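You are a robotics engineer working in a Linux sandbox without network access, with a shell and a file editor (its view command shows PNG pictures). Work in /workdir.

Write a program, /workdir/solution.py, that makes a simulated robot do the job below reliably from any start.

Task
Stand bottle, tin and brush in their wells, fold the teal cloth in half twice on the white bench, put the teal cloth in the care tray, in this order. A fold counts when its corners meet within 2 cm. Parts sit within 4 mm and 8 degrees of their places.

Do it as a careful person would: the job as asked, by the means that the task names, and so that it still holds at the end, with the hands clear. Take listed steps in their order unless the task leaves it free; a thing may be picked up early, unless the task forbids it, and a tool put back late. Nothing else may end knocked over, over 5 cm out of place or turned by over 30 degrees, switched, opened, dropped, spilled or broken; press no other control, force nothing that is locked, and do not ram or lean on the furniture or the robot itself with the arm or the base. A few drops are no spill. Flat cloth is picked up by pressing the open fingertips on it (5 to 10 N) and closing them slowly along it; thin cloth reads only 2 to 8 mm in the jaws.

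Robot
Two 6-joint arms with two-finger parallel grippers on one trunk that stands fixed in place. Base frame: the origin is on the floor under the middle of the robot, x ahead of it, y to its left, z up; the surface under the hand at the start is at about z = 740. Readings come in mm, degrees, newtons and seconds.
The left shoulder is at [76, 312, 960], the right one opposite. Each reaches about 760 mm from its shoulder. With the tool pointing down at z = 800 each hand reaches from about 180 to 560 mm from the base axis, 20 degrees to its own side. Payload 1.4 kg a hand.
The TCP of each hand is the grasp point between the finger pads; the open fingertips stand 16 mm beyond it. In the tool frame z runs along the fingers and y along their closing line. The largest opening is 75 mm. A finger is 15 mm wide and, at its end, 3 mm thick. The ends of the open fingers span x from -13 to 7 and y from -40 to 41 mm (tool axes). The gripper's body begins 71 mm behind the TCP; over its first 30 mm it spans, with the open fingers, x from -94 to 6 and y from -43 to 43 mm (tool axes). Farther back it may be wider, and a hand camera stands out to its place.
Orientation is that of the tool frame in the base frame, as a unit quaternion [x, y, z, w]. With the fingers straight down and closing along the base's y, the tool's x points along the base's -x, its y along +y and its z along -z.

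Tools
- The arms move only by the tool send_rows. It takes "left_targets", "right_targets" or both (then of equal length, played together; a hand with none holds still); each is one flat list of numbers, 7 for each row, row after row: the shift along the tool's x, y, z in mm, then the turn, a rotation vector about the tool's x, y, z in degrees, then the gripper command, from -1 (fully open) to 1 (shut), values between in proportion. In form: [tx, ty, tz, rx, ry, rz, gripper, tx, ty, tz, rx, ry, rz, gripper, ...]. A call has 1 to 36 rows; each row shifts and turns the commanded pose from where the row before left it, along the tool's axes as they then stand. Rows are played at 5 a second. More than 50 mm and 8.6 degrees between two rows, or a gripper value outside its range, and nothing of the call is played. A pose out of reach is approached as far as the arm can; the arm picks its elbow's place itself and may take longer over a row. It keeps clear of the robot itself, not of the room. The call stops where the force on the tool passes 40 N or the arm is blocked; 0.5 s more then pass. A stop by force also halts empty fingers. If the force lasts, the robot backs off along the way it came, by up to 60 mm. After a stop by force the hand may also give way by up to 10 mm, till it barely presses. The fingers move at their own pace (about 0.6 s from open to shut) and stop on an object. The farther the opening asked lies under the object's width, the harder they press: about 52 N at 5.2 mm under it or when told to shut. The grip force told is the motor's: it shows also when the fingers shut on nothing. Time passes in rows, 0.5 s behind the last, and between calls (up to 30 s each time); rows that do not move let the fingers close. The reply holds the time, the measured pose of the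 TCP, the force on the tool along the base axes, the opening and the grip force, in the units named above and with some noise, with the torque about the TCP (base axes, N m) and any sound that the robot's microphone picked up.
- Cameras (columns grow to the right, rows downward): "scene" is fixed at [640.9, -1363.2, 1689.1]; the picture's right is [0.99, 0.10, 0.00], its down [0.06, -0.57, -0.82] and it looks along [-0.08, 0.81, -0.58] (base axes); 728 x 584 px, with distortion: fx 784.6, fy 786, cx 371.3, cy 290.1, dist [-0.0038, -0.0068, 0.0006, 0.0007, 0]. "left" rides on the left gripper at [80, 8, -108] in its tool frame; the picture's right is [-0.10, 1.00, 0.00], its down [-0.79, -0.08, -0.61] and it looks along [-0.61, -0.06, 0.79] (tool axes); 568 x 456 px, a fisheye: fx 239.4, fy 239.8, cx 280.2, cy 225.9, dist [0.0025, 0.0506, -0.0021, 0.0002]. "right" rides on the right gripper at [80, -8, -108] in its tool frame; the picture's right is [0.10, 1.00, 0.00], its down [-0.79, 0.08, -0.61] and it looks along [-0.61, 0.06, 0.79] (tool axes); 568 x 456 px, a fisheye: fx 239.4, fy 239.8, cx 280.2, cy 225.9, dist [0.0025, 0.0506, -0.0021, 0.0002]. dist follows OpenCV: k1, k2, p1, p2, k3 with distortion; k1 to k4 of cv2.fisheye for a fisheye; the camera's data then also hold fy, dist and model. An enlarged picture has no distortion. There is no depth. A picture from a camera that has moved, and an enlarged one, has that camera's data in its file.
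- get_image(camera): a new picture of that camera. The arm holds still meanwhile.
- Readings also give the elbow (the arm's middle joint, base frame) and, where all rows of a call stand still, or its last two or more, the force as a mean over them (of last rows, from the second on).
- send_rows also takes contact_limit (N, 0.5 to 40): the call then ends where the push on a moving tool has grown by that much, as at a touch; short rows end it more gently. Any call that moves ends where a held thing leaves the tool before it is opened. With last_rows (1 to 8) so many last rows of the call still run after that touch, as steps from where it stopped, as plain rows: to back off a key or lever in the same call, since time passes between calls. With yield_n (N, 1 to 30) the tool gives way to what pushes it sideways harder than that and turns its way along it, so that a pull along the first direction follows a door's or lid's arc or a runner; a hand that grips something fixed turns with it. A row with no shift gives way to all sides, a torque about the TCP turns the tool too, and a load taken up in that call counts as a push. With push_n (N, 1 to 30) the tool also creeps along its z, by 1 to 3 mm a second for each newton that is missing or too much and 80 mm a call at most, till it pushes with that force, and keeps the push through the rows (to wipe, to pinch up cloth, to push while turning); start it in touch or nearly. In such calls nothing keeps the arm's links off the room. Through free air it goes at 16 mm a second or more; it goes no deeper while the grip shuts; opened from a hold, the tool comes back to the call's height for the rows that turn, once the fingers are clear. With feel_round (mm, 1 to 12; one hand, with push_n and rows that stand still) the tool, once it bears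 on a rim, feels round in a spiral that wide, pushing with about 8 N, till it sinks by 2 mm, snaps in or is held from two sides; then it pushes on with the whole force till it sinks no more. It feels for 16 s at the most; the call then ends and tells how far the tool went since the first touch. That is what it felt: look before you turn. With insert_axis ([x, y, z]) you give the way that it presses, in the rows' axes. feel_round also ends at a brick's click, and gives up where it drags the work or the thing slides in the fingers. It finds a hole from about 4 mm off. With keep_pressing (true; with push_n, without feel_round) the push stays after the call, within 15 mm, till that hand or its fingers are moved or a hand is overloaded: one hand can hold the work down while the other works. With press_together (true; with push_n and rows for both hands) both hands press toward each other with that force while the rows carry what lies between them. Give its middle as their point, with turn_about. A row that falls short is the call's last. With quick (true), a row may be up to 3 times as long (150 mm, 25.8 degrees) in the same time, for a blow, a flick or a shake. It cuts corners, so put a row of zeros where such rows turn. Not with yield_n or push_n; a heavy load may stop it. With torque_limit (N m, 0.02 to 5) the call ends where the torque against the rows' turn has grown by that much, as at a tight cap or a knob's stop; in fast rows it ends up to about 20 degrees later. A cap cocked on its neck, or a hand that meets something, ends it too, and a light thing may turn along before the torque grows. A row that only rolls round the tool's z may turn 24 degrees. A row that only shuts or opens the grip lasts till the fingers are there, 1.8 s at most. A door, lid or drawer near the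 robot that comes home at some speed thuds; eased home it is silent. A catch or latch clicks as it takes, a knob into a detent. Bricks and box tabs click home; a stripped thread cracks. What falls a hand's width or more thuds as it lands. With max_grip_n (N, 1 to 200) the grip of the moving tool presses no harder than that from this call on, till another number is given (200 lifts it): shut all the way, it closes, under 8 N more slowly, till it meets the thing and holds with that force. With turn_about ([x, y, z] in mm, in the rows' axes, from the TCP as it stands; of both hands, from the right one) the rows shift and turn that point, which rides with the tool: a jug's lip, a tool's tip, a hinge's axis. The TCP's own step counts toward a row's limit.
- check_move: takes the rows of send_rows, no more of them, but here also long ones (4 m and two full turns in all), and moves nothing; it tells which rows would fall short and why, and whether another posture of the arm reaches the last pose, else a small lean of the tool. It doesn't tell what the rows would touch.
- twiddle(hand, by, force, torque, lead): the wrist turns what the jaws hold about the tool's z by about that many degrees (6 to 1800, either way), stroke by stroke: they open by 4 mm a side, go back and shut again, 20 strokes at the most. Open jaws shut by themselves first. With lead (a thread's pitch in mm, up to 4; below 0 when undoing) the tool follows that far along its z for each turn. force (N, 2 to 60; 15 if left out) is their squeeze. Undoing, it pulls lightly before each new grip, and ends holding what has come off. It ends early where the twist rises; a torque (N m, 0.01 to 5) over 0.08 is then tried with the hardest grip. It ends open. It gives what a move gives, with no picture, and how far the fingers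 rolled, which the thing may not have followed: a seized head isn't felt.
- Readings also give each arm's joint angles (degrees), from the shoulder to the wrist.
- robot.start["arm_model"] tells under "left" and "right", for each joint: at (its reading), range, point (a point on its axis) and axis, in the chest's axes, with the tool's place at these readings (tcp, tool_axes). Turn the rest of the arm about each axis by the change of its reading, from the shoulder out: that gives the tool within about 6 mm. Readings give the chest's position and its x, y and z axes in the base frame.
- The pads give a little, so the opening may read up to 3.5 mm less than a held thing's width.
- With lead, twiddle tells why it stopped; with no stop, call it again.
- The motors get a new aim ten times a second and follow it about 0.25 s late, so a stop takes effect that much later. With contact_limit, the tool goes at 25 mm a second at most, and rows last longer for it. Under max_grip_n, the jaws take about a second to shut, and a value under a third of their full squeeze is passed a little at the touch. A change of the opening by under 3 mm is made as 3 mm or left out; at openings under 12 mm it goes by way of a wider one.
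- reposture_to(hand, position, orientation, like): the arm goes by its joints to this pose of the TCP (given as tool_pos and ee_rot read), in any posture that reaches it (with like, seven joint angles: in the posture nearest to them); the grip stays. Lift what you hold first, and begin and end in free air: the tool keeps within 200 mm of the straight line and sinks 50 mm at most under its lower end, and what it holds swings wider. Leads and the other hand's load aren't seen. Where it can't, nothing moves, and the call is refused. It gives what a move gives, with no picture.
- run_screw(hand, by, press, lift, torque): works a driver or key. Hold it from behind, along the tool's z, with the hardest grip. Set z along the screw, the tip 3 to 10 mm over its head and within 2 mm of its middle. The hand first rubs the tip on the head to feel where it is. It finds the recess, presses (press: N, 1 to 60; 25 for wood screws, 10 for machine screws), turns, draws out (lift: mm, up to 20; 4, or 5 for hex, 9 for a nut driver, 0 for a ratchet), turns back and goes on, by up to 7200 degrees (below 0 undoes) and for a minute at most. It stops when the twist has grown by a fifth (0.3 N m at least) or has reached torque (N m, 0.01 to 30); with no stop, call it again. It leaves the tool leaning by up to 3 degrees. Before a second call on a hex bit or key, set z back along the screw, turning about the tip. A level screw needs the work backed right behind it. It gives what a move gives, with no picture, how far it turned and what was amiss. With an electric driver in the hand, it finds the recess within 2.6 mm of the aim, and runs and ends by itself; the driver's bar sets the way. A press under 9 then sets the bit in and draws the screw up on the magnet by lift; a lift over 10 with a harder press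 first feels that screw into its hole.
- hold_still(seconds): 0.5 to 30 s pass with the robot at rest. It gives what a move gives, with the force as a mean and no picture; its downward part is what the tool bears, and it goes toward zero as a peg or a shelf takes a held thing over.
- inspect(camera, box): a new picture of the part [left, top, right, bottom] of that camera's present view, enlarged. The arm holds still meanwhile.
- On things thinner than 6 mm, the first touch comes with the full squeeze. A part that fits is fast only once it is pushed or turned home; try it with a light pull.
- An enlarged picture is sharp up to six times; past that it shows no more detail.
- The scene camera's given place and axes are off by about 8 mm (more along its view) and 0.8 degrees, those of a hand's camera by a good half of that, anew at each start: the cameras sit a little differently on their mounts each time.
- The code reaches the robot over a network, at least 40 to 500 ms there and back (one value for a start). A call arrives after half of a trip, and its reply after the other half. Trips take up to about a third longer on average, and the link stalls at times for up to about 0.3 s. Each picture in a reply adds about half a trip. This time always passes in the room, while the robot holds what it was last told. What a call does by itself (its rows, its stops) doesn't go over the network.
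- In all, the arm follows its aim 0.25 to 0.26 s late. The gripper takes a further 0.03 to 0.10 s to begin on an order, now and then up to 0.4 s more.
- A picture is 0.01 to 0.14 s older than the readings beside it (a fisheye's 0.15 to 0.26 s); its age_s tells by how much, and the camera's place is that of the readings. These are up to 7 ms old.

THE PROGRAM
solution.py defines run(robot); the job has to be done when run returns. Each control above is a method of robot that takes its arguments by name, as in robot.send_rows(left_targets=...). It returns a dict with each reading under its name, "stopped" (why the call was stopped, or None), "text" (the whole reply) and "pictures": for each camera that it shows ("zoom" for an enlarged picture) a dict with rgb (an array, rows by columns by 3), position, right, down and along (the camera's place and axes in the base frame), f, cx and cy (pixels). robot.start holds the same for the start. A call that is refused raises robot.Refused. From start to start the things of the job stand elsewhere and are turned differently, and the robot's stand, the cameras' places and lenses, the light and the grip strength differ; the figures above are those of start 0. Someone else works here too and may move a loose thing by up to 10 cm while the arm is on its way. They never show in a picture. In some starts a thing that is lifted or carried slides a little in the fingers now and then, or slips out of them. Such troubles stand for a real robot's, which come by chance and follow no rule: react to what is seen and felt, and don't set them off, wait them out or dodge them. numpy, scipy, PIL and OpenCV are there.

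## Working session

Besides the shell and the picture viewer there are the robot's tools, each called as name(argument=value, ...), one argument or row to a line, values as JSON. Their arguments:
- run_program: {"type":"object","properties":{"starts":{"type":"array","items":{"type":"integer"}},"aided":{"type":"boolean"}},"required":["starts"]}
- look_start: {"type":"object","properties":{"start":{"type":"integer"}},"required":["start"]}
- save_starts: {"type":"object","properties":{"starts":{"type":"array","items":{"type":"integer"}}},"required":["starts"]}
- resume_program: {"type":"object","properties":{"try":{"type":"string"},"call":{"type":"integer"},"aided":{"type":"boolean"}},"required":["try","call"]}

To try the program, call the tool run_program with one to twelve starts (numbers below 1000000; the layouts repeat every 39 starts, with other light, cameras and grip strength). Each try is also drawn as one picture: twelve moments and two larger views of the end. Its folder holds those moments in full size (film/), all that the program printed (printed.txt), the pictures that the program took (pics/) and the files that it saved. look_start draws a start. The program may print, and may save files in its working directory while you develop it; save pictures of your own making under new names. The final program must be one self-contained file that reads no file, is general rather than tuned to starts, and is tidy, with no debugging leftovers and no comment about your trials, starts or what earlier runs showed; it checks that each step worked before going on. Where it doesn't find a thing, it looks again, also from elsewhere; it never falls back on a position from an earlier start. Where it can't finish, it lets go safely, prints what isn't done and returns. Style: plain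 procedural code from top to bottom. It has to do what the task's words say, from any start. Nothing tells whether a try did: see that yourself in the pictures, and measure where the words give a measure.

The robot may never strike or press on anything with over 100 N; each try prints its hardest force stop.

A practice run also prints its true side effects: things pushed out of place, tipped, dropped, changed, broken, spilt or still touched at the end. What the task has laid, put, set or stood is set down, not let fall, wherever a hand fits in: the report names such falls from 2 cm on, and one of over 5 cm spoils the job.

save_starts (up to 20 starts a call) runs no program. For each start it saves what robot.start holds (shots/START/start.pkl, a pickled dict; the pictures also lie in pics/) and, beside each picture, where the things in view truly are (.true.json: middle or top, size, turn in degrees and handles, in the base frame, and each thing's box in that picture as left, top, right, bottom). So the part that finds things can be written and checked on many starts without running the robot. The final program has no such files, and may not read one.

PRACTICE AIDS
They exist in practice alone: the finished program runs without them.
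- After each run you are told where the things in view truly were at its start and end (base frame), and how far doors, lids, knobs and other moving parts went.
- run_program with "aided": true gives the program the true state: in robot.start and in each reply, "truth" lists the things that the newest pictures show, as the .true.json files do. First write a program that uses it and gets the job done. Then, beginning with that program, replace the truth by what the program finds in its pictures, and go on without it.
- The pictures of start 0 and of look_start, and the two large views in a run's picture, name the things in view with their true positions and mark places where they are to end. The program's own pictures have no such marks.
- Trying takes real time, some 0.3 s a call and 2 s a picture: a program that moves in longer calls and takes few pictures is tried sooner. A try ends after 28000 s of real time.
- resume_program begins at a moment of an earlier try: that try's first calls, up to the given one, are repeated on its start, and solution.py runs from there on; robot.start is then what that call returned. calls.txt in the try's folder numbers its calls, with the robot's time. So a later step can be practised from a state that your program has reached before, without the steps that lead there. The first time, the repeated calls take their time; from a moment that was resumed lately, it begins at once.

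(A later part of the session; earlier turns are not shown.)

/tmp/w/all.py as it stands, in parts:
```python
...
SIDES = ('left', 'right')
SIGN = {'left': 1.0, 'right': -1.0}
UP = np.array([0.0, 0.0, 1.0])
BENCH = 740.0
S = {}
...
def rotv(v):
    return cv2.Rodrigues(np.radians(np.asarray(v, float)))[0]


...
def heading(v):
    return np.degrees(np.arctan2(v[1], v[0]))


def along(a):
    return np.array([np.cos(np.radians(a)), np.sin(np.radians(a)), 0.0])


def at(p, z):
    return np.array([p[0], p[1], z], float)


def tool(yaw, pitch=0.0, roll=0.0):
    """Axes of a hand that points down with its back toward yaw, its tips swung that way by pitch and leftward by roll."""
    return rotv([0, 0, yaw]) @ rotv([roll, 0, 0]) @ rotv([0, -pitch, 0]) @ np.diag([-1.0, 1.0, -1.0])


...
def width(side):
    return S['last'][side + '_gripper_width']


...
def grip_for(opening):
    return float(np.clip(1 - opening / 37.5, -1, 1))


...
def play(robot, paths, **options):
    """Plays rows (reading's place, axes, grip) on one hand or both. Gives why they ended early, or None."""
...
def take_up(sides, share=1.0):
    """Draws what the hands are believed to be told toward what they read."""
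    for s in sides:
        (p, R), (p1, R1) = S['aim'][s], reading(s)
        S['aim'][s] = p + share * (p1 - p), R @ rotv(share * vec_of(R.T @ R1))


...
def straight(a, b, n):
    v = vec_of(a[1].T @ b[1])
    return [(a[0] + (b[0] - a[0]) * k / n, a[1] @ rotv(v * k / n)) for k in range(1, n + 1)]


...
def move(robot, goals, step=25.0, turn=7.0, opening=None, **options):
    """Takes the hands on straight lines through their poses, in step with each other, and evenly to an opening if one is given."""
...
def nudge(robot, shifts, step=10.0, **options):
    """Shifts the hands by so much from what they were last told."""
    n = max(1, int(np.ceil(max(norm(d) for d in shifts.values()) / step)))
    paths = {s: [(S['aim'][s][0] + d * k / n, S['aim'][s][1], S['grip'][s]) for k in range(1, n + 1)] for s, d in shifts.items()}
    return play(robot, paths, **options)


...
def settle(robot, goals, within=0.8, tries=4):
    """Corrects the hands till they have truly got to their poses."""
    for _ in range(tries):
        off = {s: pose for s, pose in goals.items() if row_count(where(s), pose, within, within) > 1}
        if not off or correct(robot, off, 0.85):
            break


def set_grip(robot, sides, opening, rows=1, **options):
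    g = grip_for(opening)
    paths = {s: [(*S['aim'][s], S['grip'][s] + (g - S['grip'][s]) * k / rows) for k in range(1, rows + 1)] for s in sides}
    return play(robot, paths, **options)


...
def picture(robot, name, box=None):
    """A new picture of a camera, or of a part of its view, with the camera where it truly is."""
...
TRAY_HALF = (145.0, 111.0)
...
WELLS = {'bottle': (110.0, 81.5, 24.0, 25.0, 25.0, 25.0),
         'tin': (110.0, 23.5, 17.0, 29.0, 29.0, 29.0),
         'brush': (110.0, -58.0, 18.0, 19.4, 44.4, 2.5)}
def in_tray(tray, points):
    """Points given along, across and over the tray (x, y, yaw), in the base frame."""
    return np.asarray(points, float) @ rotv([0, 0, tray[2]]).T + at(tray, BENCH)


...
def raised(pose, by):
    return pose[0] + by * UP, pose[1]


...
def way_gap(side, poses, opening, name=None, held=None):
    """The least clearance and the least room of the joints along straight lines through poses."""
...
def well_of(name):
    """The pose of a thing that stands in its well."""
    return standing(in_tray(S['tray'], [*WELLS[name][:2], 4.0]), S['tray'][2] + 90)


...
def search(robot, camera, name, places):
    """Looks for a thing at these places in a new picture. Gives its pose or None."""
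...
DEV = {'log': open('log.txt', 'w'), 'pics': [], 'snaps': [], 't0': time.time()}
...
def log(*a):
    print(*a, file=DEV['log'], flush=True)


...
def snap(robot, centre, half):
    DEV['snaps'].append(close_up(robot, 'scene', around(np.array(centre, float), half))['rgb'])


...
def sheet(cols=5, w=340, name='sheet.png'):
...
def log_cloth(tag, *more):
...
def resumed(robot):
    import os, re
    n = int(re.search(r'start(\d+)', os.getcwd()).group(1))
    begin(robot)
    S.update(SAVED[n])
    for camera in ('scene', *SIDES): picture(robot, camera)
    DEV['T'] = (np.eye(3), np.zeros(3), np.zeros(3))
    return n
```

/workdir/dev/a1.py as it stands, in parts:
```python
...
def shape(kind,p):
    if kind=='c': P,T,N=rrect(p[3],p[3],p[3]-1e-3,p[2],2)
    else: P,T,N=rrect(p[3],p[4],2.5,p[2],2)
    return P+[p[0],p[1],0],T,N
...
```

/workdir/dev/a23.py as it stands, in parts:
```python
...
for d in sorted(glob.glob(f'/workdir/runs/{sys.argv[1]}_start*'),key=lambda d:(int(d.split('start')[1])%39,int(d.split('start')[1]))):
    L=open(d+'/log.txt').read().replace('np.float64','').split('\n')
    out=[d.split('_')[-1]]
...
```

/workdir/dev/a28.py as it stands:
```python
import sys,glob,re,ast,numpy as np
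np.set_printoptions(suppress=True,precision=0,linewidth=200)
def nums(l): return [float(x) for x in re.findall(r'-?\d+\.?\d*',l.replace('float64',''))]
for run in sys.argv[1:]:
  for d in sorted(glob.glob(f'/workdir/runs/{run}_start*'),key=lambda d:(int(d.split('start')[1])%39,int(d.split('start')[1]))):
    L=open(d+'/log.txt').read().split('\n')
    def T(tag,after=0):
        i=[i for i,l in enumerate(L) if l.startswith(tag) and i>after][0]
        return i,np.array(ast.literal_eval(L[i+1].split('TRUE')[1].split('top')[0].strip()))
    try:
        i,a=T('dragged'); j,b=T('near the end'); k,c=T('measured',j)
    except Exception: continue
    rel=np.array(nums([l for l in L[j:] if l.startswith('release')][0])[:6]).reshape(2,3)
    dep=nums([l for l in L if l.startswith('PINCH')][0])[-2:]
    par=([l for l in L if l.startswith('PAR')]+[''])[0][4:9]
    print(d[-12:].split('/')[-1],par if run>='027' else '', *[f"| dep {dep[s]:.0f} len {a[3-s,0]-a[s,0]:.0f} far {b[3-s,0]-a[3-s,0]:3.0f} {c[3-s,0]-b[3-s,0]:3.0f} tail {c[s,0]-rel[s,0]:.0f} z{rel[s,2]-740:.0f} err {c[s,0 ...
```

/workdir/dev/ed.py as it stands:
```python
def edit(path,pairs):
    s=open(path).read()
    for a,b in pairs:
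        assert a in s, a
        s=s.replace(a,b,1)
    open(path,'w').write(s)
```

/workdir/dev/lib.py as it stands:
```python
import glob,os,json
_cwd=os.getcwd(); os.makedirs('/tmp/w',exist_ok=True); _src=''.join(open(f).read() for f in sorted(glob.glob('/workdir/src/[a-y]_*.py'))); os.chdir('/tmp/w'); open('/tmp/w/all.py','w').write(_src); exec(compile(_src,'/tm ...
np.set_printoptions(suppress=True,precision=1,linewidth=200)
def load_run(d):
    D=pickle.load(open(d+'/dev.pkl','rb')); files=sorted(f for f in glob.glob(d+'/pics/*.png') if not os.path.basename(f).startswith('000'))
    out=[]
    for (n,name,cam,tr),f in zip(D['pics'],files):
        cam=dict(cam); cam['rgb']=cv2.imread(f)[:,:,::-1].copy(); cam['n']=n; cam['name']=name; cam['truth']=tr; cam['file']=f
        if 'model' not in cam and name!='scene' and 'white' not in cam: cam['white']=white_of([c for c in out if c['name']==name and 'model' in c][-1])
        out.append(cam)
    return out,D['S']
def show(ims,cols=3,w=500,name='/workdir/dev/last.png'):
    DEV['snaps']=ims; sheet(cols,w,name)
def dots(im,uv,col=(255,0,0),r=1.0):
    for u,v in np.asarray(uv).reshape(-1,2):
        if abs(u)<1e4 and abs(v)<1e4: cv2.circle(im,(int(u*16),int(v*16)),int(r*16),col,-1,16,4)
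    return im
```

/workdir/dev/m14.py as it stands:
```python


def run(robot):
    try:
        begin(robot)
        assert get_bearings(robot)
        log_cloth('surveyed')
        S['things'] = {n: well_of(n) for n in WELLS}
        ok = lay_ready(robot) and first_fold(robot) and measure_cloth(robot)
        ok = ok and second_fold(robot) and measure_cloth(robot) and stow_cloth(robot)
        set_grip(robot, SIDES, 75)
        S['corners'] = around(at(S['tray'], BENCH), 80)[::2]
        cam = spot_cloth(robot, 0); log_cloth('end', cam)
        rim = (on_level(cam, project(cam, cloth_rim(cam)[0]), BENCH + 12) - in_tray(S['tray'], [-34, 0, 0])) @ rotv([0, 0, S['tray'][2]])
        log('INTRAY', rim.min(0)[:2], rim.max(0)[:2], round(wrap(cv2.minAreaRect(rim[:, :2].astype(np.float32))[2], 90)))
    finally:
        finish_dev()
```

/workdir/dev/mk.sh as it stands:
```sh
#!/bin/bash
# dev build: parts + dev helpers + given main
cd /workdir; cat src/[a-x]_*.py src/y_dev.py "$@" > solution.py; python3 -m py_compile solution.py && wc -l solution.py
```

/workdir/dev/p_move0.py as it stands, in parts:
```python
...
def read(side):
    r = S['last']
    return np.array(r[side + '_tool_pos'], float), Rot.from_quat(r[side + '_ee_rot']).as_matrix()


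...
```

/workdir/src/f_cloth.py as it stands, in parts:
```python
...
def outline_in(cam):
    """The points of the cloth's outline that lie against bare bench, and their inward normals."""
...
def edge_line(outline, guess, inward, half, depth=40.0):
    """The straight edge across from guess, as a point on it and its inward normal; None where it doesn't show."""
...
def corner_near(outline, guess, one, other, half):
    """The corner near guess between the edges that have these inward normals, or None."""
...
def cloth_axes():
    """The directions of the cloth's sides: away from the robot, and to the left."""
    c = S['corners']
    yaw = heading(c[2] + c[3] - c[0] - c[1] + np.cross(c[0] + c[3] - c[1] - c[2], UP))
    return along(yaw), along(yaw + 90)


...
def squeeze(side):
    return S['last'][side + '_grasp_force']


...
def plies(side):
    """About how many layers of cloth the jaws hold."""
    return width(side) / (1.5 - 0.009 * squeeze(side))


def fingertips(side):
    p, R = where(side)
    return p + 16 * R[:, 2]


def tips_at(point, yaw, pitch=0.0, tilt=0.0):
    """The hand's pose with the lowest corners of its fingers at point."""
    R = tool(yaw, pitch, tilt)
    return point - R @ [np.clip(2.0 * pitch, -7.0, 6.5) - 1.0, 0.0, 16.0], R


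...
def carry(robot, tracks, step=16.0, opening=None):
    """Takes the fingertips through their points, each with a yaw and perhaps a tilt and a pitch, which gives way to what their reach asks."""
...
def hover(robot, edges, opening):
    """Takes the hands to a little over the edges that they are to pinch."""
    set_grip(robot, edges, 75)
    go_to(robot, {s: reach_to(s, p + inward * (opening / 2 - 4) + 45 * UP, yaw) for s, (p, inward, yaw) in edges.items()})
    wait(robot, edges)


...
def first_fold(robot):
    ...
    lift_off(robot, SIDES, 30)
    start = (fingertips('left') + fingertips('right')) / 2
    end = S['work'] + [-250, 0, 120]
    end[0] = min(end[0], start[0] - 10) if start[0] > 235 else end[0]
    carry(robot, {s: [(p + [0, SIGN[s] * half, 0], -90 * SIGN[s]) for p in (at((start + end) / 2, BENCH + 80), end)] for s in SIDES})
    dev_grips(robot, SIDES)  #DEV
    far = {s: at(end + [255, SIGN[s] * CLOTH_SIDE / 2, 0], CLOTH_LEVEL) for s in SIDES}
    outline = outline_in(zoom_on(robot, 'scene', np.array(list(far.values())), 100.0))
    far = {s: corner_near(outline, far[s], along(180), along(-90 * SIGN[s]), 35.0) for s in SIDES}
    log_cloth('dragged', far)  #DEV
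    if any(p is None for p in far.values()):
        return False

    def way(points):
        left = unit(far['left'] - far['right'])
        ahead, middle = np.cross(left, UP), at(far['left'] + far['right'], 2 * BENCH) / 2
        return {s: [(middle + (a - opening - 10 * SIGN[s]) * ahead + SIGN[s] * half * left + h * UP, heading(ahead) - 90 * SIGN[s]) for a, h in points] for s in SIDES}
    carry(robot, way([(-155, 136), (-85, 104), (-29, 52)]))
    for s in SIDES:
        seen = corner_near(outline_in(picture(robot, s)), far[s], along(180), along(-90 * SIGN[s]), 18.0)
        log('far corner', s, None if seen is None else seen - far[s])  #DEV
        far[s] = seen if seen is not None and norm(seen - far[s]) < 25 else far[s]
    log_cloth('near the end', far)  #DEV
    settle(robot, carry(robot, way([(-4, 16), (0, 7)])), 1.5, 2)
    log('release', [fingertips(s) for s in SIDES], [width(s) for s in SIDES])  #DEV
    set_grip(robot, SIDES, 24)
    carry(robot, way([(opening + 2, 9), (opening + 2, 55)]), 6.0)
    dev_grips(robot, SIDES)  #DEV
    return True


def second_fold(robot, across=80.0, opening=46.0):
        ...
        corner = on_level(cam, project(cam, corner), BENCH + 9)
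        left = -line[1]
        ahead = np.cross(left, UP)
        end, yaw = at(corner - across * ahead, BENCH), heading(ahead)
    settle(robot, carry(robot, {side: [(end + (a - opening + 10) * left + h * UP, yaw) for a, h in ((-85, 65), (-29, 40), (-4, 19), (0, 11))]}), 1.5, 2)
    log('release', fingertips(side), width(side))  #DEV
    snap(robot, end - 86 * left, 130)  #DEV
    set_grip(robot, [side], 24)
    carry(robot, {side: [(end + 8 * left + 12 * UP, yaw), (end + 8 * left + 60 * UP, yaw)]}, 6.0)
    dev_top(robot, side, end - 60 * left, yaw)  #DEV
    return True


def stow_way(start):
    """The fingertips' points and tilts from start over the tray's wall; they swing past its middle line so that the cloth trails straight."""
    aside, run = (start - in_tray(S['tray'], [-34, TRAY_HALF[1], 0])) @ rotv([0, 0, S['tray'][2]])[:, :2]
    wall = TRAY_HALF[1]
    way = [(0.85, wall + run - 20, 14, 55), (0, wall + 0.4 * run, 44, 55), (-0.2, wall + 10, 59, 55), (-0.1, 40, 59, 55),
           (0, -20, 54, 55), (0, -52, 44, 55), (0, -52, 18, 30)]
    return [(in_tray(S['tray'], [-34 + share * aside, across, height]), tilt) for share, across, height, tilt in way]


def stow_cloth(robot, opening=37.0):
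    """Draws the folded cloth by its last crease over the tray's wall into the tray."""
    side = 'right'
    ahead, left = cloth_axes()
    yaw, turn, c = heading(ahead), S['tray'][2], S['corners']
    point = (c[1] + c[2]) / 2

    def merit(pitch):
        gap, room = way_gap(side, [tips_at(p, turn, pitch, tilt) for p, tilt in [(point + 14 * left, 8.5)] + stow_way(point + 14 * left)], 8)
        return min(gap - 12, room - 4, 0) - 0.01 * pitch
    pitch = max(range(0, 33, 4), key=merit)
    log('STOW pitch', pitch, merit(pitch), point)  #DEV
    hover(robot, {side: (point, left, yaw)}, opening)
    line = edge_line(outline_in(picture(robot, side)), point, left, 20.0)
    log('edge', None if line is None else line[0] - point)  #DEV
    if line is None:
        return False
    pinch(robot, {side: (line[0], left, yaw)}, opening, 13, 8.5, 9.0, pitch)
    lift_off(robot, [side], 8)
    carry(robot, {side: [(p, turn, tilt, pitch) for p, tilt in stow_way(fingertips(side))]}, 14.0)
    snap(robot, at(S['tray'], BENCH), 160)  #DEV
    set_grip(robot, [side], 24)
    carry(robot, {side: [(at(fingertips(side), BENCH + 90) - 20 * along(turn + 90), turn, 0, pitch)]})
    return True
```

```bash
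cd /workdir; cat > /tmp/e3.py <<'EOF'
import sys; sys.path.insert(0,'/workdir/dev')
from ed import edit
P='/workdir/src/f_cloth.py'
s=open(P).read()
s=s[:s.index('def stow_way')]+'''def stow_way(start):
    """The fingertips' points and tilts from start over the tray's wall; they swing past its middle line so that the cloth trails straight."""
    aside, run = (start - in_tray(S['tray'], [-34, TRAY_HALF[1], 0])) @ rotv([0, 0, S['tray'][2]])[:, :2]
    wall = TRAY_HALF[1]
    way = [(0.85, wall + run - 20, 16, 62), (0, wall + 0.4 * run, 44, 62), (-0.2, wall + 10, 59, 62), (-0.1, 40, 59, 62),
           (0, -20, 54, 58), (0, -66, 44, 54), (0, -66, 17, 45)]
    return [(in_tray(S['tray'], [-34 + share * aside, across, height]), tilt) for share, across, height, tilt in way]


def scoop(robot, side, point, yaw, inward, opening=30.0):
    """Slides the lower finger of the tilted hand under a crease and shuts the jaws on all its layers."""
    R = tool(yaw, 0, 62)
    pose = at(point, BENCH) - 14 * inward - R @ [-1.0, -opening / 2 - 3.5, 16.0], R
    set_grip(robot, [side], opening)
    move(robot, {side: [raised(pose, 40), raised(pose, 6)]})
    settle(robot, {side: raised(pose, 4)}, 0.7, 3)
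    nudge(robot, {side: -9 * UP}, step=3)
    nudge(robot, {side: 36 * inward}, step=4)
    p, R = S['aim'][side]
    play(robot, {side: [(p - R[:, 1] * (opening - max(w, 6)) / 2, R, grip_for(w)) for w in (25, 20, 15, 11, 0, 0)]})
    take_up([side])
    log('PINCH', [(width(side), squeeze(side), round(plies(side), 1))], [round((fingertips(side) - point) @ inward, 1)])  #DEV


def stow_cloth(robot):
    """Draws the folded cloth by its last crease over the tray's wall into the tray."""
    side = 'right'
    ahead, left = cloth_axes()
    yaw, turn, c = heading(ahead), S['tray'][2], S['corners']
    point = (c[1] + c[2]) / 2

    def merit(skew):
        gap, room = way_gap(side, [tips_at(p, turn - skew, 0, tilt) for p, tilt in [(point + 10 * UP, 62)] + stow_way(point + 20 * left)], 8)
        return min(gap - 14, room - 4, 0) - 0.01 * skew
    skew = max(range(0, 36, 5), key=merit)
    log('STOW pitch', skew, merit(skew), point)  #DEV
    hover(robot, {side: (point, left, yaw)}, 30.0)
    line = edge_line(outline_in(picture(robot, side)), point, left, 20.0)
    log('edge', None if line is None else line[0] - point)  #DEV
    if line is None:
        return False
    scoop(robot, side, line[0], yaw - skew, left)
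    carry(robot, {side: [(p, turn - skew, tilt) for p, tilt in stow_way(fingertips(side))]}, 14.0)
    snap(robot, at(S['tray'], BENCH), 160)  #DEV
    set_grip(robot, [side], 24)
    out = fingertips(side) - 22 * along(turn + 90) + 16 * UP
    carry(robot, {side: [(out, turn - skew, 40), (at(out, BENCH + 90) - 10 * along(turn + 90), turn - skew, 20)]})
    return True
'''
open(P,'w').write(s)
edit(P,[('''    far = {s: corner_near(outline, far[s], along(180), along(-90 * SIGN[s]), 35.0) for s in SIDES}
    log_cloth('dragged', far)  #DEV
    if any(p is None for p in far.values()):
        return False
''','''    seen = {s: corner_near(outline, far[s], along(180), along(-90 * SIGN[s]), 35.0) for s in SIDES}
    log_cloth('dragged', seen)  #DEV
    shifts = [seen[s] - far[s] for s in SIDES if seen[s] is not None] or [np.zeros(3)]
    far = {s: far[s] + shifts[0] if seen[s] is None else seen[s] for s in SIDES}
'''),
('''(middle + (a - opening - 10 * SIGN[s]) * ahead''','''(middle + (a - tail * (39 + 7 * SIGN[s])) * ahead'''),
('def way(points):','def way(points, tail=1.0):'),
('carry(robot, way([(-155, 136), (-85, 104), (-29, 52)]))',"carry(robot, way(DEV['arc'][:3]))"),
('way([(-4, 16), (0, 7)])',"way([DEV['arc'][3], (0, 7)])"),
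('carry(robot, way([(opening + 2, 9), (opening + 2, 55)]), 6.0)',"carry(robot, way([(2, 9), *[(2, 1), (2, 1)] * DEV['pat'], (2, 55)], 0.0), 6.0)"),
('''    carry(robot, {side: [(end + 8 * left + 12 * UP, yaw), (end + 8 * left + 60 * UP, yaw)]}, 6.0)''','''    carry(robot, {side: [(end + 8 * left + 12 * UP, yaw), (end + 8 * left + 60 * UP, yaw)]}, 6.0)'''),
])
edit('/workdir/dev/m14.py',[("    try:\n","""    import os, re
    n = int(re.search(r'start(\\d+)', os.getcwd()).group(1)); k = n // 39; j = [9, 22, 31, 35].index(n % 39)
    DEV['arc'] = [[(-155, 130), (-92, 94), (-38, 46), (-8, 15)], [(-155, 120), (-95, 82), (-45, 40), (-12, 14)], [(-155, 108), (-100, 68), (-50, 32), (-16, 12)]][k % 3]
    DEV['pat'] = j % 2
    log('PAR', k % 3, DEV['pat'])
    try:
""")])
EOF
python3 /tmp/e3.py; dev/mk.sh dev/m14.py
cat > /tmp/t1.py <<'EOF'
exec(open('/workdir/dev/lib.py').read())
S['errors']={s:np.zeros(16) for s in SIDES}
for e in (150,200,250,300,350):
  for yb in (-65,35,135):
    S['tray']=np.array([e+195,yb-310,0.]); S['things']={n:well_of(n) for n in WELLS}
    wx=max(470,e+178); 
    left=max(185,S['tray'][1]+111+320)
    start=np.array([wx-80,left-175,BENCH])
    out=[]
    for skew in (0,10,20,30):
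        poses=[tips_at(p,-skew,0,t) for p,t in [(start+10*UP,62)]+stow_way(start+[0,20,0])]
        g,r=way_gap('right',poses,8)
        out.append(f'{skew}: {g:3.0f} {r:3.0f}')
    print(e,yb,' | '.join(out))
EOF
python3 /tmp/t1.py
```

```text
2181 solution.py
150 -65 0:  -6   1 | 10:  14   9 | 20:  14  -5 | 30:  14 -19
150 35 0: -10  21 | 10:   9  14 | 20:   7  -4 | 30:   5 -18
150 135 0:  -9  26 | 10:   0  15 | 20:   0  -4 | 30:   0 -18
200 -65 0:  -5  -6 | 10:  14   4 | 20:  14  16 | 30:  14  23
200 35 0:   1  17 | 10:  10  26 | 20:   6  26 | 30:   6  23
200 135 0:   9  26 | 10:   4  28 | 20:   3  31 | 30:  -1  22
250 -65 0:  -2 -23 | 10:  14  -3 | 20:  14  13 | 30:  14  26
250 35 0:   7  10 | 10:  10  25 | 20:   6  26 | 30:   6  26
250 135 0:   9  26 | 10:   4  28 | 20:   3  31 | 30:  -1  30
300 -65 0:  -1 -42 | 10:  14 -21 | 20:  14   6 | 30:  14  26
300 35 0:   6  -0 | 10:  11  18 | 20:   7  27 | 30:   4  29
300 135 0:  10  26 | 10:   6  28 | 20:   2  32 | 30:  -2  33
350 -65 0:  -1 -77 | 10:  14 -53 | 20:  14 -25 | 30:  14  21
350 35 0:   5 -32 | 10:  11   6 | 20:   7  27 | 30:   4  30
350 135 0:  10  13 | 10:   6  28 | 20:   2  32 | 30:  -2  37
```

run_program(
  starts=[9,48,87,22,61,100,31,70,109,35,74,113],
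  aided=true,
)

```text
start 9: the program ran to its end; ended at 198 s after 123 calls; force stops 0; side effects: none; picture: runs/033_start9/film.png
truly, at the start (base frame, mm): polish bottle middle [583.0, 402.0, 797.0], turned 16.0 degrees; wax tin middle [348.0, 379.0, 756.0], turned -12.0 degrees; upholstery brush middle [430.0, 552.0, 758.0], turned 23.0 degrees; teal cloth middle [472.0, 139.0, 741.0], its own corners [[297.0, 318.0, 741.0], [297.0, -25.0, 741.0], [638.0, -33.0, 741.0], [639.0, 311.0, 741.0]], 100% lying open; white bench top [595.0, 135.0, 740.0], turned -90.0 degrees; care tray top [411.0, -175.0, 744.0], turned -90.0 degrees; care tray middle [445.0, -175.0, 752.0], turned -90.0 degrees
truly, at the end (base frame, mm): polish bottle middle [583.0, 402.0, 797.0], turned 16.0 degrees; wax tin middle [348.0, 379.0, 756.0], turned -12.0 degrees; upholstery brush middle [430.0, 552.0, 758.0], turned 23.0 degrees; teal cloth middle [413.0, -177.0, 750.0], its own corners [[503.0, -107.0, 747.0], [496.0, -104.0, 748.0], [500.0, -110.0, 759.0], [508.0, -108.0, 745.0]], 27% lying open; white bench top [595.0, 135.0, 740.0], turned -90.0 degrees; care tray top [411.0, -175.0, 744.0], turned -90.0 degrees; care tray middle [445.0, -175.0, 752.0], turned -90.0 degrees

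start 48: the program ran to its end; ended at 173 s after 124 calls; force stops 0; side effects: none; picture: runs/033_start48/film.png
truly, at the start (base frame, mm): polish bottle middle [583.0, 402.0, 797.0], turned 16.0 degrees; wax tin middle [348.0, 379.0, 756.0], turned -12.0 degrees; upholstery brush middle [430.0, 552.0, 758.0], turned 23.0 degrees; teal cloth middle [472.0, 139.0, 741.0], its own corners [[297.0, 318.0, 741.0], [297.0, -25.0, 741.0], [638.0, -33.0, 741.0], [639.0, 311.0, 741.0]], 100% lying open; white bench top [595.0, 135.0, 740.0], turned -90.0 degrees; care tray top [411.0, -175.0, 744.0], turned -90.0 degrees; care tray middle [445.0, -175.0, 752.0], turned -90.0 degrees
truly, at the end (base frame, mm): polish bottle middle [583.0, 402.0, 797.0], turned 16.0 degrees; wax tin middle [348.0, 379.0, 756.0], turned -12.0 degrees; upholstery brush middle [430.0, 552.0, 758.0], turned 23.0 degrees; teal cloth middle [399.0, -171.0, 752.0], its own corners [[468.0, -83.0, 747.0], [453.0, -68.0, 753.0], [463.0, -110.0, 765.0], [477.0, -83.0, 745.0]], 28% lying open; white bench top [595.0, 135.0, 740.0], turned -90.0 degrees; care tray top [411.0, -175.0, 744.0], turned -90.0 degrees; care tray middle [445.0, -175.0, 752.0], turned -90.0 degrees

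start 87: the program ran to its end; ended at 214 s after 123 calls; force stops 0; side effects: none; picture: runs/033_start87/film.png
truly, at the start (base frame, mm): polish bottle middle [583.0, 402.0, 797.0], turned 16.0 degrees; wax tin middle [348.0, 379.0, 756.0], turned -12.0 degrees; upholstery brush middle [430.0, 552.0, 758.0], turned 23.0 degrees; teal cloth middle [472.0, 139.0, 741.0], its own corners [[297.0, 318.0, 741.0], [297.0, -25.0, 741.0], [638.0, -33.0, 741.0], [639.0, 311.0, 741.0]], 100% lying open; white bench top [595.0, 135.0, 740.0], turned -90.0 degrees; care tray top [411.0, -175.0, 744.0], turned -90.0 degrees; care tray middle [445.0, -175.0, 752.0], turned -90.0 degrees
truly, at the end (base frame, mm): polish bottle middle [583.0, 402.0, 797.0], turned 16.0 degrees; wax tin middle [348.0, 379.0, 756.0], turned -12.0 degrees; upholstery brush middle [430.0, 552.0, 758.0], turned 23.0 degrees; teal cloth middle [413.0, -177.0, 750.0], its own corners [[502.0, -105.0, 747.0], [494.0, -103.0, 748.0], [497.0, -105.0, 755.0], [510.0, -105.0, 745.0]], 27% lying open; white bench top [595.0, 135.0, 740.0], turned -90.0 degrees; care tray top [411.0, -175.0, 744.0], turned -90.0 degrees; care tray middle [445.0, -175.0, 752.0], turned -90.0 degrees

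start 22: the program ran to its end; ended at 251 s after 139 calls; force stops 0; side effects: none; picture: runs/033_start22/film.png
truly, at the start (base frame, mm): polish bottle middle [565.0, 404.0, 797.0], turned 11.0 degrees; wax tin middle [473.0, 426.0, 756.0], turned -64.0 degrees; upholstery brush middle [325.0, 354.0, 758.0], turned -99.0 degrees; teal cloth middle [490.0, 110.0, 741.0], its own corners [[335.0, 307.0, 741.0], [298.0, -35.0, 741.0], [636.0, -79.0, 741.0], [674.0, 262.0, 741.0]], 100% lying open; white bench top [545.0, 85.0, 740.0], turned -90.0 degrees; care tray top [361.0, -225.0, 744.0], turned -90.0 degrees; care tray middle [395.0, -225.0, 752.0], turned -90.0 degrees
truly, at the end (base frame, mm): polish bottle middle [565.0, 404.0, 797.0], turned 11.0 degrees; wax tin middle [473.0, 426.0, 756.0], turned -64.0 degrees; upholstery brush middle [309.0, 361.0, 755.0], turned -117.0 degrees; teal cloth middle [355.0, -229.0, 750.0], its own corners [[438.0, -150.0, 747.0], [431.0, -148.0, 747.0], [434.0, -155.0, 759.0], [439.0, -149.0, 745.0]], 26% lying open; white bench top [545.0, 85.0, 740.0], turned -90.0 degrees; care tray top [361.0, -225.0, 744.0], turned -90.0 degrees; care tray middle [395.0, -225.0, 752.0], turned -90.0 degrees

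start 61: the program ran to its end; ended at 228 s after 125 calls; force stops 0; side effects: none; picture: runs/033_start61/film.png
truly, at the start (base frame, mm): polish bottle middle [565.0, 404.0, 797.0], turned 11.0 degrees; wax tin middle [473.0, 426.0, 756.0], turned -64.0 degrees; upholstery brush middle [325.0, 354.0, 758.0], turned -99.0 degrees; teal cloth middle [490.0, 110.0, 741.0], its own corners [[335.0, 307.0, 741.0], [298.0, -35.0, 741.0], [636.0, -79.0, 741.0], [674.0, 262.0, 741.0]], 100% lying open; white bench top [545.0, 85.0, 740.0], turned -90.0 degrees; care tray top [361.0, -225.0, 744.0], turned -90.0 degrees; care tray middle [395.0, -225.0, 752.0], turned -90.0 degrees
truly, at the end (base frame, mm): polish bottle middle [565.0, 404.0, 797.0], turned 11.0 degrees; wax tin middle [473.0, 426.0, 756.0], turned -64.0 degrees; upholstery brush middle [325.0, 354.0, 758.0], turned -99.0 degrees; teal cloth middle [350.0, -225.0, 750.0], its own corners [[435.0, -143.0, 751.0], [421.0, -140.0, 748.0], [408.0, -165.0, 774.0], [446.0, -148.0, 745.0]], 27% lying open; white bench top [545.0, 85.0, 740.0], turned -90.0 degrees; care tray top [361.0, -225.0, 744.0], turned -90.0 degrees; care tray middle [395.0, -225.0, 752.0], turned -90.0 degrees

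start 100: the program ran to its end; ended at 195 s after 126 calls; force stops 0; side effects: none; picture: runs/033_start100/film.png
truly, at the start (base frame, mm): polish bottle middle [565.0, 404.0, 797.0], turned 11.0 degrees; wax tin middle [473.0, 426.0, 756.0], turned -64.0 degrees; upholstery brush middle [325.0, 354.0, 758.0], turned -99.0 degrees; teal cloth middle [490.0, 110.0, 741.0], its own corners [[335.0, 307.0, 741.0], [298.0, -35.0, 741.0], [636.0, -79.0, 741.0], [674.0, 262.0, 741.0]], 100% lying open; white bench top [545.0, 85.0, 740.0], turned -90.0 degrees; care tray top [361.0, -225.0, 744.0], turned -90.0 degrees; care tray middle [395.0, -225.0, 752.0], turned -90.0 degrees
truly, at the end (base frame, mm): polish bottle middle [565.0, 404.0, 797.0], turned 11.0 degrees; wax tin middle [473.0, 426.0, 756.0], turned -64.0 degrees; upholstery brush middle [325.0, 354.0, 758.0], turned -99.0 degrees; teal cloth middle [352.0, -229.0, 750.0], its own corners [[435.0, -152.0, 747.0], [427.0, -149.0, 747.0], [436.0, -155.0, 753.0], [443.0, -151.0, 745.0]], 26% lying open; white bench top [545.0, 85.0, 740.0], turned -90.0 degrees; care tray top [361.0, -225.0, 744.0], turned -90.0 degrees; care tray middle [395.0, -225.0, 752.0], turned -90.0 degrees

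start 31: the program ran to its end; ended at 233 s after 137 calls; force stops 0; side effects: none; picture: runs/033_start31/film.png
truly, at the start (base frame, mm): polish bottle middle [504.0, 446.0, 797.0], turned -155.0 degrees; wax tin middle [378.0, 519.0, 756.0], turned 102.0 degrees; upholstery brush middle [320.0, 422.0, 758.0], turned -87.0 degrees; teal cloth middle [465.0, 178.0, 741.0], its own corners [[260.0, 322.0, 741.0], [323.0, -16.0, 741.0], [660.0, 40.0, 741.0], [597.0, 378.0, 741.0]], 100% lying open; white bench top [545.0, 135.0, 740.0], turned -90.0 degrees; care tray top [361.0, -175.0, 744.0], turned -90.0 degrees; care tray middle [395.0, -175.0, 752.0], turned -90.0 degrees
truly, at the end (base frame, mm): polish bottle middle [504.0, 446.0, 797.0], turned -155.0 degrees; wax tin middle [378.0, 519.0, 756.0], turned 102.0 degrees; upholstery brush middle [320.0, 422.0, 758.0], turned -87.0 degrees; teal cloth middle [358.0, -171.0, 750.0], its own corners [[444.0, -97.0, 747.0], [439.0, -95.0, 748.0], [443.0, -99.0, 756.0], [446.0, -97.0, 745.0]], 26% lying open; white bench top [545.0, 135.0, 740.0], turned -90.0 degrees; care tray top [361.0, -175.0, 744.0], turned -90.0 degrees; care tray middle [395.0, -175.0, 752.0], turned -90.0 degrees

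start 70: the program ran to its end; ended at 203 s after 137 calls; force stops 0; side effects: none; picture: runs/033_start70/film.png
truly, at the start (base frame, mm): polish bottle middle [504.0, 446.0, 797.0], turned -155.0 degrees; wax tin middle [379.0, 519.0, 756.0], turned 102.0 degrees; upholstery brush middle [320.0, 422.0, 758.0], turned -87.0 degrees; teal cloth middle [465.0, 178.0, 741.0], its own corners [[260.0, 321.0, 741.0], [323.0, -16.0, 741.0], [660.0, 40.0, 741.0], [597.0, 377.0, 741.0]], 100% lying open; white bench top [545.0, 135.0, 740.0], turned -90.0 degrees; care tray top [361.0, -175.0, 744.0], turned -90.0 degrees; care tray middle [395.0, -175.0, 752.0], turned -90.0 degrees
truly, at the end (base frame, mm): polish bottle middle [504.0, 446.0, 797.0], turned -155.0 degrees; wax tin middle [379.0, 519.0, 756.0], turned 102.0 degrees; upholstery brush middle [320.0, 422.0, 758.0], turned -87.0 degrees; teal cloth middle [352.0, -180.0, 750.0], its own corners [[434.0, -101.0, 747.0], [429.0, -100.0, 748.0], [433.0, -104.0, 758.0], [440.0, -101.0, 745.0]], 26% lying open; white bench top [545.0, 135.0, 740.0], turned -90.0 degrees; care tray top [361.0, -175.0, 744.0], turned -90.0 degrees; care tray middle [395.0, -175.0, 752.0], turned -90.0 degrees

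start 109: the program ran to its end; ended at 231 s after 140 calls; force stops 0; side effects: none; picture: runs/033_start109/film.png
truly, at the start (base frame, mm): polish bottle middle [504.0, 446.0, 797.0], turned -155.0 degrees; wax tin middle [379.0, 519.0, 756.0], turned 102.0 degrees; upholstery brush middle [320.0, 422.0, 758.0], turned -87.0 degrees; teal cloth middle [465.0, 178.0, 741.0], its own corners [[260.0, 321.0, 741.0], [323.0, -16.0, 741.0], [660.0, 40.0, 741.0], [597.0, 377.0, 741.0]], 100% lying open; white bench top [545.0, 135.0, 740.0], turned -90.0 degrees; care tray top [361.0, -175.0, 744.0], turned -90.0 degrees; care tray middle [395.0, -175.0, 752.0], turned -90.0 degrees
truly, at the end (base frame, mm): polish bottle middle [504.0, 446.0, 797.0], turned -155.0 degrees; wax tin middle [379.0, 519.0, 756.0], turned 102.0 degrees; upholstery brush middle [320.0, 422.0, 758.0], turned -87.0 degrees; teal cloth middle [358.0, -174.0, 749.0], its own corners [[444.0, -99.0, 747.0], [434.0, -96.0, 747.0], [441.0, -99.0, 756.0], [452.0, -99.0, 745.0]], 27% lying open; white bench top [545.0, 135.0, 740.0], turned -90.0 degrees; care tray top [361.0, -175.0, 744.0], turned -90.0 degrees; care tray middle [395.0, -175.0, 752.0], turned -90.0 degrees

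start 35: the program ran to its end; ended at 178 s after 140 calls; force stops 0; side effects: none; picture: runs/033_start35/film.png
truly, at the start (base frame, mm): polish bottle middle [411.0, 470.0, 797.0], turned -111.0 degrees; wax tin middle [302.0, 489.0, 756.0], turned 40.0 degrees; upholstery brush middle [300.0, 381.0, 758.0], turned 31.0 degrees; teal cloth middle [395.0, 98.0, 741.0], its own corners [[220.0, 277.0, 741.0], [220.0, -66.0, 741.0], [561.0, -74.0, 741.0], [562.0, 270.0, 741.0]], 100% lying open; white bench top [495.0, 85.0, 740.0], turned -90.0 degrees; care tray top [311.0, -225.0, 744.0], turned -90.0 degrees; care tray middle [345.0, -225.0, 752.0], turned -90.0 degrees
truly, at the end (base frame, mm): polish bottle middle [411.0, 470.0, 797.0], turned -111.0 degrees; wax tin middle [302.0, 489.0, 756.0], turned 40.0 degrees; upholstery brush middle [300.0, 381.0, 758.0], turned 31.0 degrees; teal cloth middle [292.0, -36.0, 747.0], its own corners [[382.0, 30.0, 743.0], [367.0, 42.0, 742.0], [372.0, 35.0, 762.0], [388.0, 30.0, 741.0]], 25% lying open; white bench top [495.0, 85.0, 740.0], turned -90.0 degrees; care tray top [311.0, -225.0, 744.0], turned -90.0 degrees; care tray middle [345.0, -225.0, 752.0], turned -90.0 degrees

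start 74: the program ran to its end; ended at 179 s after 140 calls; force stops 0; side effects: none; picture: runs/033_start74/film.png
truly, at the start (base frame, mm): polish bottle middle [411.0, 470.0, 797.0], turned -111.0 degrees; wax tin middle [302.0, 489.0, 756.0], turned 40.0 degrees; upholstery brush middle [300.0, 381.0, 758.0], turned 31.0 degrees; teal cloth middle [395.0, 98.0, 741.0], its own corners [[220.0, 277.0, 741.0], [220.0, -66.0, 741.0], [561.0, -74.0, 741.0], [562.0, 270.0, 741.0]], 100% lying open; white bench top [495.0, 85.0, 740.0], turned -90.0 degrees; care tray top [311.0, -225.0, 744.0], turned -90.0 degrees; care tray middle [345.0, -225.0, 752.0], turned -90.0 degrees
truly, at the end (base frame, mm): polish bottle middle [411.0, 470.0, 797.0], turned -111.0 degrees; wax tin middle [302.0, 489.0, 756.0], turned 40.0 degrees; upholstery brush middle [300.0, 381.0, 758.0], turned 31.0 degrees; teal cloth middle [315.0, -233.0, 751.0], its own corners [[409.0, -175.0, 749.0], [391.0, -157.0, 745.0], [400.0, -155.0, 759.0], [415.0, -173.0, 745.0]], 27% lying open; white bench top [495.0, 85.0, 740.0], turned -90.0 degrees; care tray top [311.0, -225.0, 744.0], turned -90.0 degrees; care tray middle [345.0, -225.0, 752.0], turned -90.0 degrees

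start 113: the program ran to its end; ended at 193 s after 136 calls; force stops 0; side effects: none; picture: runs/033_start113/film.png
truly, at the start (base frame, mm): polish bottle middle [411.0, 470.0, 797.0], turned -111.0 degrees; wax tin middle [302.0, 489.0, 756.0], turned 40.0 degrees; upholstery brush middle [300.0, 381.0, 758.0], turned 31.0 degrees; teal cloth middle [395.0, 98.0, 741.0], its own corners [[220.0, 277.0, 741.0], [220.0, -66.0, 741.0], [561.0, -74.0, 741.0], [562.0, 270.0, 741.0]], 100% lying open; white bench top [495.0, 85.0, 740.0], turned -90.0 degrees; care tray top [311.0, -225.0, 744.0], turned -90.0 degrees; care tray middle [345.0, -225.0, 752.0], turned -90.0 degrees
truly, at the end (base frame, mm): polish bottle middle [411.0, 470.0, 797.0], turned -111.0 degrees; wax tin middle [302.0, 489.0, 756.0], turned 40.0 degrees; upholstery brush middle [300.0, 381.0, 758.0], turned 31.0 degrees; teal cloth middle [285.0, -4.0, 747.0], its own corners [[375.0, 77.0, 750.0], [335.0, 81.0, 749.0], [405.0, -76.0, 744.0], [373.0, 97.0, 741.0]], 33% lying open; white bench top [495.0, 85.0, 740.0], turned -90.0 degrees; care tray top [311.0, -225.0, 744.0], turned -90.0 degrees; care tray middle [345.0, -225.0, 752.0], turned -90.0 degrees
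```

```bash
cd /workdir; python3 dev/a23.py 033 | tr -d '\n' | sed 's/start/\nstart/g; s/  */ /g'; echo; python3 dev/a28.py 033
```

```text
start9 PAR 0 0 P(3.1,9.1,2.2),(2.7,7.6,1.9) F1 c0-c3[-11,-1,12] c1-c2[-13,9,16] P(4.1,54.3,4.1) F2 [[-6,0],[-24,7],[-13,-6]] max 35 p 0 - P(3.4,54.7,3.4) END [[-5,1],[-12,4],[-8,-2]] max 16 INTRAY [-93.8 -98.1] [ 98.6 125.6] -11
start48 PAR 1 0 P(2.7,13.4,2.0),(2.7,7.3,1.9) F1 c0-c3[-14,-2,12] c1-c2[-15,11,16] P(3.4,13.9,2.5) F2 [[-9,1],[-25,20],[-30,-11]] max 39 p 0 - P(2.2,18.2,1.6) END [[-9,0],[-24,15],[-14,-27]] max 45 INTRAY [-103.9 -82.5] [ 80.4 106.8] 7
start87 PAR 2 0 P(3.0,7.3,2.1),(2.7,11.1,1.9) F1 c0-c3[-10,-1,8] c1-c2[-12,8,14] P(4.2,54.0,4.1) F2 [[-7,-1],[-25,1],[-16,-5]] max 37 p 0 - P(3.6,54.1,3.6) END [[-8,0],[-16,2],[-13,0]] max 16 INTRAY [ -91.1 -101. ] [ 99.5 101.4] -8
start22 PAR 0 1 P(2.7,7.7,1.9),(2.7,13.1,2.0) F1 c0-c3[-4,-2,10] c1-c2[-10,8,14] P(3.7,60.4,3.9) F2 [[-2,-1],[-12,8],[-6,-1]] max 19 p 5 - P(3.4,59.5,3.5) END [[-1,-1],[-8,1],[-5,-6]] max 16 INTRAY [-81.6 -98.4] [81.9 90. ] 2
start61 PAR 1 1 P(2.6,11.5,1.9),(2.9,6.2,2.0) F1 c0-c3[-14,1,10] c1-c2[-13,12,15] P(3.4,18.8,2.6) F2 [[-11,5],[-27,18],[-51,-18]] max 63 p 5 - P(3.5,20.6,2.7) END [[-11,5],[-24,8],[-38,-17]] max 51 INTRAY [-104.3 -92.2] [88. 91.1] -3
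start100 PAR 2 1 P(3.0,8.4,2.1),(2.6,11.9,1.9) F1 c0-c3[-11,0,8] c1-c2[-11,10,11] P(7.8,39.6,6.8) F2 [[-8,1],[-20,8],[-8,2]] max 22 p 5 - P(4.4,19.9,3.3) END [[-8,-1],[-16,2],[-7,-4]] max 16 INTRAY [-99.1 -99.8] [ 84. 103.] -6
start31 PAR 0 0 P(2.9,11.8,2.1),(3.2,9.1,2.3) F1 c0-c3[-6,-3,12] c1-c2[-11,8,14] P(4.7,54.0,4.6) F2 [[-3,0],[-25,2],[-4,0]] max 36 p 0 - P(3.6,34.5,3.0) END [[-2,0],[-7,2],[-3,-2]] max 12 INTRAY [-95.2 -94.3] [ 86.5 101.7] -8
start70 PAR 1 0 P(2.2,54.1,2.2),(2.8,12.2,2.0) F1 c0-c3[-11,-2,13] c1-c2[-11,8,15] P(4.4,53.4,4.3) F2 [[-6,0],[-25,2],[-9,-12]] max 38 p 0 - P(3.8,39.4,3.3) END [[-6,0],[-11,1],[-7,-3]] max 15 INTRAY [-97.1 -98.9] [ 81.6 101. ] -6
start109 PAR 2 0 P(2.9,5.4,2.0),(2.9,6.1,2.0) F1 c0-c3[-11,-2,12] c1-c2[-14,9,14] P(4.3,54.2,4.2) F2 [[-7,-1],[-18,11],[-11,10]] max 21 p 0 - P(3.6,53.7,3.5) END [[-8,0],[-18,3],[-11,0]] max 18 INTRAY [-96.8 -94. ] [ 93.1 100.3] -6
start35 PAR 0 1 P(2.7,9.2,1.9),(2.7,7.3,1.9) F1 c0-c3[-13,-2,13] c1-c2[-8,4,12] P(4.2,52.9,4.1) F2 [[-8,0],[-23,17],[-17,11]] max 30 p 15 P(3.3,53.1,3.2) !right hand out of reach, approached as far as the arm can: row 19 (row 19: the END [[-6,0],[-21,12],[-16,5]] max 27 INTRAY [-117.4 115.2] [ 79.9 278.6] -6
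start74 PAR 1 1 P(3.1,8.2,2.2),(2.7,9.1,1.9) F1 c0-c3[-11,-1,12] c1-c2[-11,9,13] P(3.9,53.0,3.8) F2 [[-9,0],[-51,-1],[-25,17]] max 51 p 10 P(11.3,52.3,11.0) END [[-6,-2],[-24,16],[-15,18]] max 29 INTRAY [-92.9 -98.1] [106. 123.1] -9
start113 PAR 2 1 P(2.2,53.0,2.2),(2.2,52.2,2.1) F1 c0-c3[-9,0,8] c1-c2[-11,10,14] P(10.4,51.9,10.1) F2 [[7,-20],[-33,-26],[85,-178]] max 197 p 30 P(2.6,10.4,1.8) !right hand out of reach, approached as far as the arm can: row 16 (row 16: the END [[2,-20],[-38,-16],[31,-173]] max 176 INTRAY [-131.2 122.5] [ 96.3 347.5] -10
033_start9 0 0 | dep 40 len 248 far  -6  -3 tail 31 z7 err -11 | dep 35 len 250 far   3   7 tail 27 z7 err -13
033_start48 1 0 | dep 38 len 246 far  -7  -1 tail 30 z8 err -14 | dep 33 len 246 far   5  10 tail 28 z6 err -15
033_start87 2 0 | dep 39 len 247 far  -6  -1 tail 34 z6 err -10 | dep 34 len 247 far   4   8 tail 29 z4 err -12
033_start22 0 1 | dep 37 len 247 far  -9  -4 tail 37 z8 err  -4 | dep 33 len 250 far   4   8 tail 31 z8 err -10
033_start61 1 1 | dep 38 len 247 far  -6  -1 tail 29 z6 err -14 | dep 35 len 250 far   4   8 tail 27 z8 err -13
033_start100 2 1 | dep 40 len 247 far  -7  -1 tail 32 z7 err -11 | dep 35 len 249 far   4   9 tail 30 z7 err -11
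033_start31 0 0 | dep 36 len 248 far  -9  -3 tail 34 z8 err  -6 | dep 37 len 246 far   5   9 tail 30 z8 err -11
033_start70 1 0 | dep 36 len 249 far  -6  -3 tail 32 z7 err -11 | dep 37 len 248 far   3   9 tail 29 z8 err -11
033_start109 2 0 | dep 37 len 249 far  -7  -2 tail 30 z7 err -11 | dep 38 len 245 far   5   8 tail 27 z8 err -14
033_start35 0 1 | dep 36 len 249 far  -3 -10 tail 20 z6 err -13 | dep 32 len 253 far   2  -5 tail 23 z3 err  -8
033_start74 1 1 | dep 36 len 250 far  -5  -1 tail 30 z7 err -11 | dep 34 len 251 far   3   8 tail 31 z7 err -11
033_start113 2 1 | dep 35 len 248 far  -5  -1 tail 32 z8 err  -9 | dep 33 len 251 far   3   8 tail 31 z6 err -11
```

```bash
cd /workdir; python3 - <<'EOF'
import cv2,numpy as np
rows=[]
for n in (9,48,61,113,74):
    im=cv2.imread(f'runs/033_start{n}/sheet.png'); h=272;w=340
    T=[im[r*h:(r+1)*h,c*w:(c+1)*w] for r in range(im.shape[0]//h) for c in range(5)]
    k=4 if n in(9,48) else 5
    k=[i for i in range(len(T)) if T[i].max()>0][-1]-6
    rows.append(np.hstack(T[k:k+5]))
cv2.imwrite('dev/last.png',np.vstack(rows))
EOF
for n in 9 48 61 113 74; do echo == $n; sed -n '/^release/,$p' runs/033_start$n/log.txt | sed -n '/^pressed/,/^release/p' | grep -vE "picture" | sed 's/np.float64//g; s/array//g; s/  */ /g' | cut -c1-150 | head -12 | grep -E "push_n|PINCH|TRUE|pressed"; done; grep -h TEXT runs/033_start35/log.txt
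```

```text
== 9
pressed [(([ 0.5, -0.1, 2.3]), ([0.3, 0.1, 0. ]))]
 #82 t126.2 l n11 p[402.5 -6.2 759.9] d[ 2.5 -13.4 0.2] dR[-2.2 -0.2 0.1] F[ 4.5 -5.4 10.7] w4.1 g54.3 {'push_n': 10} 
PINCH [(4.1, 54.3, 4.1)] [(27.6)]
 TRUE [[458, 270, 752], [435, 77, 846], [456, 38, 815], [467, 270, 741]] top 851.0 open 0.38 d03 14 d12 54 d01 216 d23 244 d02 240 d13 222
== 48
pressed [(([1. , 0.1, 3.8]), ([-0.1, 0.1, -0.2]))]
 #84 t109.1 l n11 p[408.5 -18.1 760.8] d[ 2.8 -11.7 -0.3] dR[-2.3 -0.5 -0.4] F[ 1.2 -3.8 12.1] w3.4 g13.9 {'push_n': 10} 
PINCH [(3.4, 13.9, 2.5)] [(29.7)]
 TRUE [[458, 267, 752], [433, 30, 828], [446, 35, 804], [471, 266, 741]] top 845.0 open 0.37 d03 17 d12 28 d01 250 d23 241 d02 238 d13 254
== 61
pressed [(([2.7, 1.2, 4.1]), ([-0.3, 0.2, 0.1]))]
 #84 t145.6 l n11 p[414.7 -27.8 761.9] d[ 4.8 -15.6 -0.1] dR[-2.8 -1.3 -0.9] F[-1.1 -1.8 12.8] w3.4 g18.8 {'push_n': 10} 
PINCH [(3.4, 18.8, 2.6)] [(26.6)]
 TRUE [[465, 241, 751], [448, 4, 814], [447, -1, 810], [479, 237, 741]] top 841.0 open 0.4 d03 17 d12 6 d01 246 d23 251 d02 250 d13 247
== 113
pressed [(([ 0.2, -0.6, 3.1]), ([ 0.3, -0.2, -0.4]))]
 #95 t130.0 l n11 p[408.8 -22.9 759.9] d[ 2.8 -11.6 -0.7] dR[-2.4 -0.5 -0.2] F[-0.9 -0.4 12.2] w10.4 g51.9 {'push_n': 10} 
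PINCH [(10.4, 51.9, 10.1)] [(29.3)]
 TRUE [[472, 224, 750], [451, 1, 846], [520, -92, 741], [465, 244, 741]] top 846.0 open 0.49 d03 23 d12 156 d01 244 d23 341 d02 320 d13 265
== 74
pressed [(([0.6, 0.4, 3.4]), ([0.1, 0.1, 0.4]))]
 #98 t118.8 l n11 p[411.6 -25.8 760.8] d[ 3.5 -13.4 -0.6] dR[-2.7 -0.8 -0.1] F[ 0.3 -2.7 12.7] w3.9 g53.0 {'push_n': 10} 
PINCH [(3.9, 53.0, 3.8)] [(28.4)]
 TRUE [[467, 232, 753], [438, 22, 838], [460, 5, 795], [478, 232, 741]] top 838.0 open 0.4 d03 16 d12 51 d01 228 d23 234 d02 231 d13 235
     TEXT ["right hand out of reach, approached as far as the arm can: row 19 (row 19: the arm would meet the robot's body; short by 12.0 mm and 0.0 degrees)"]
```

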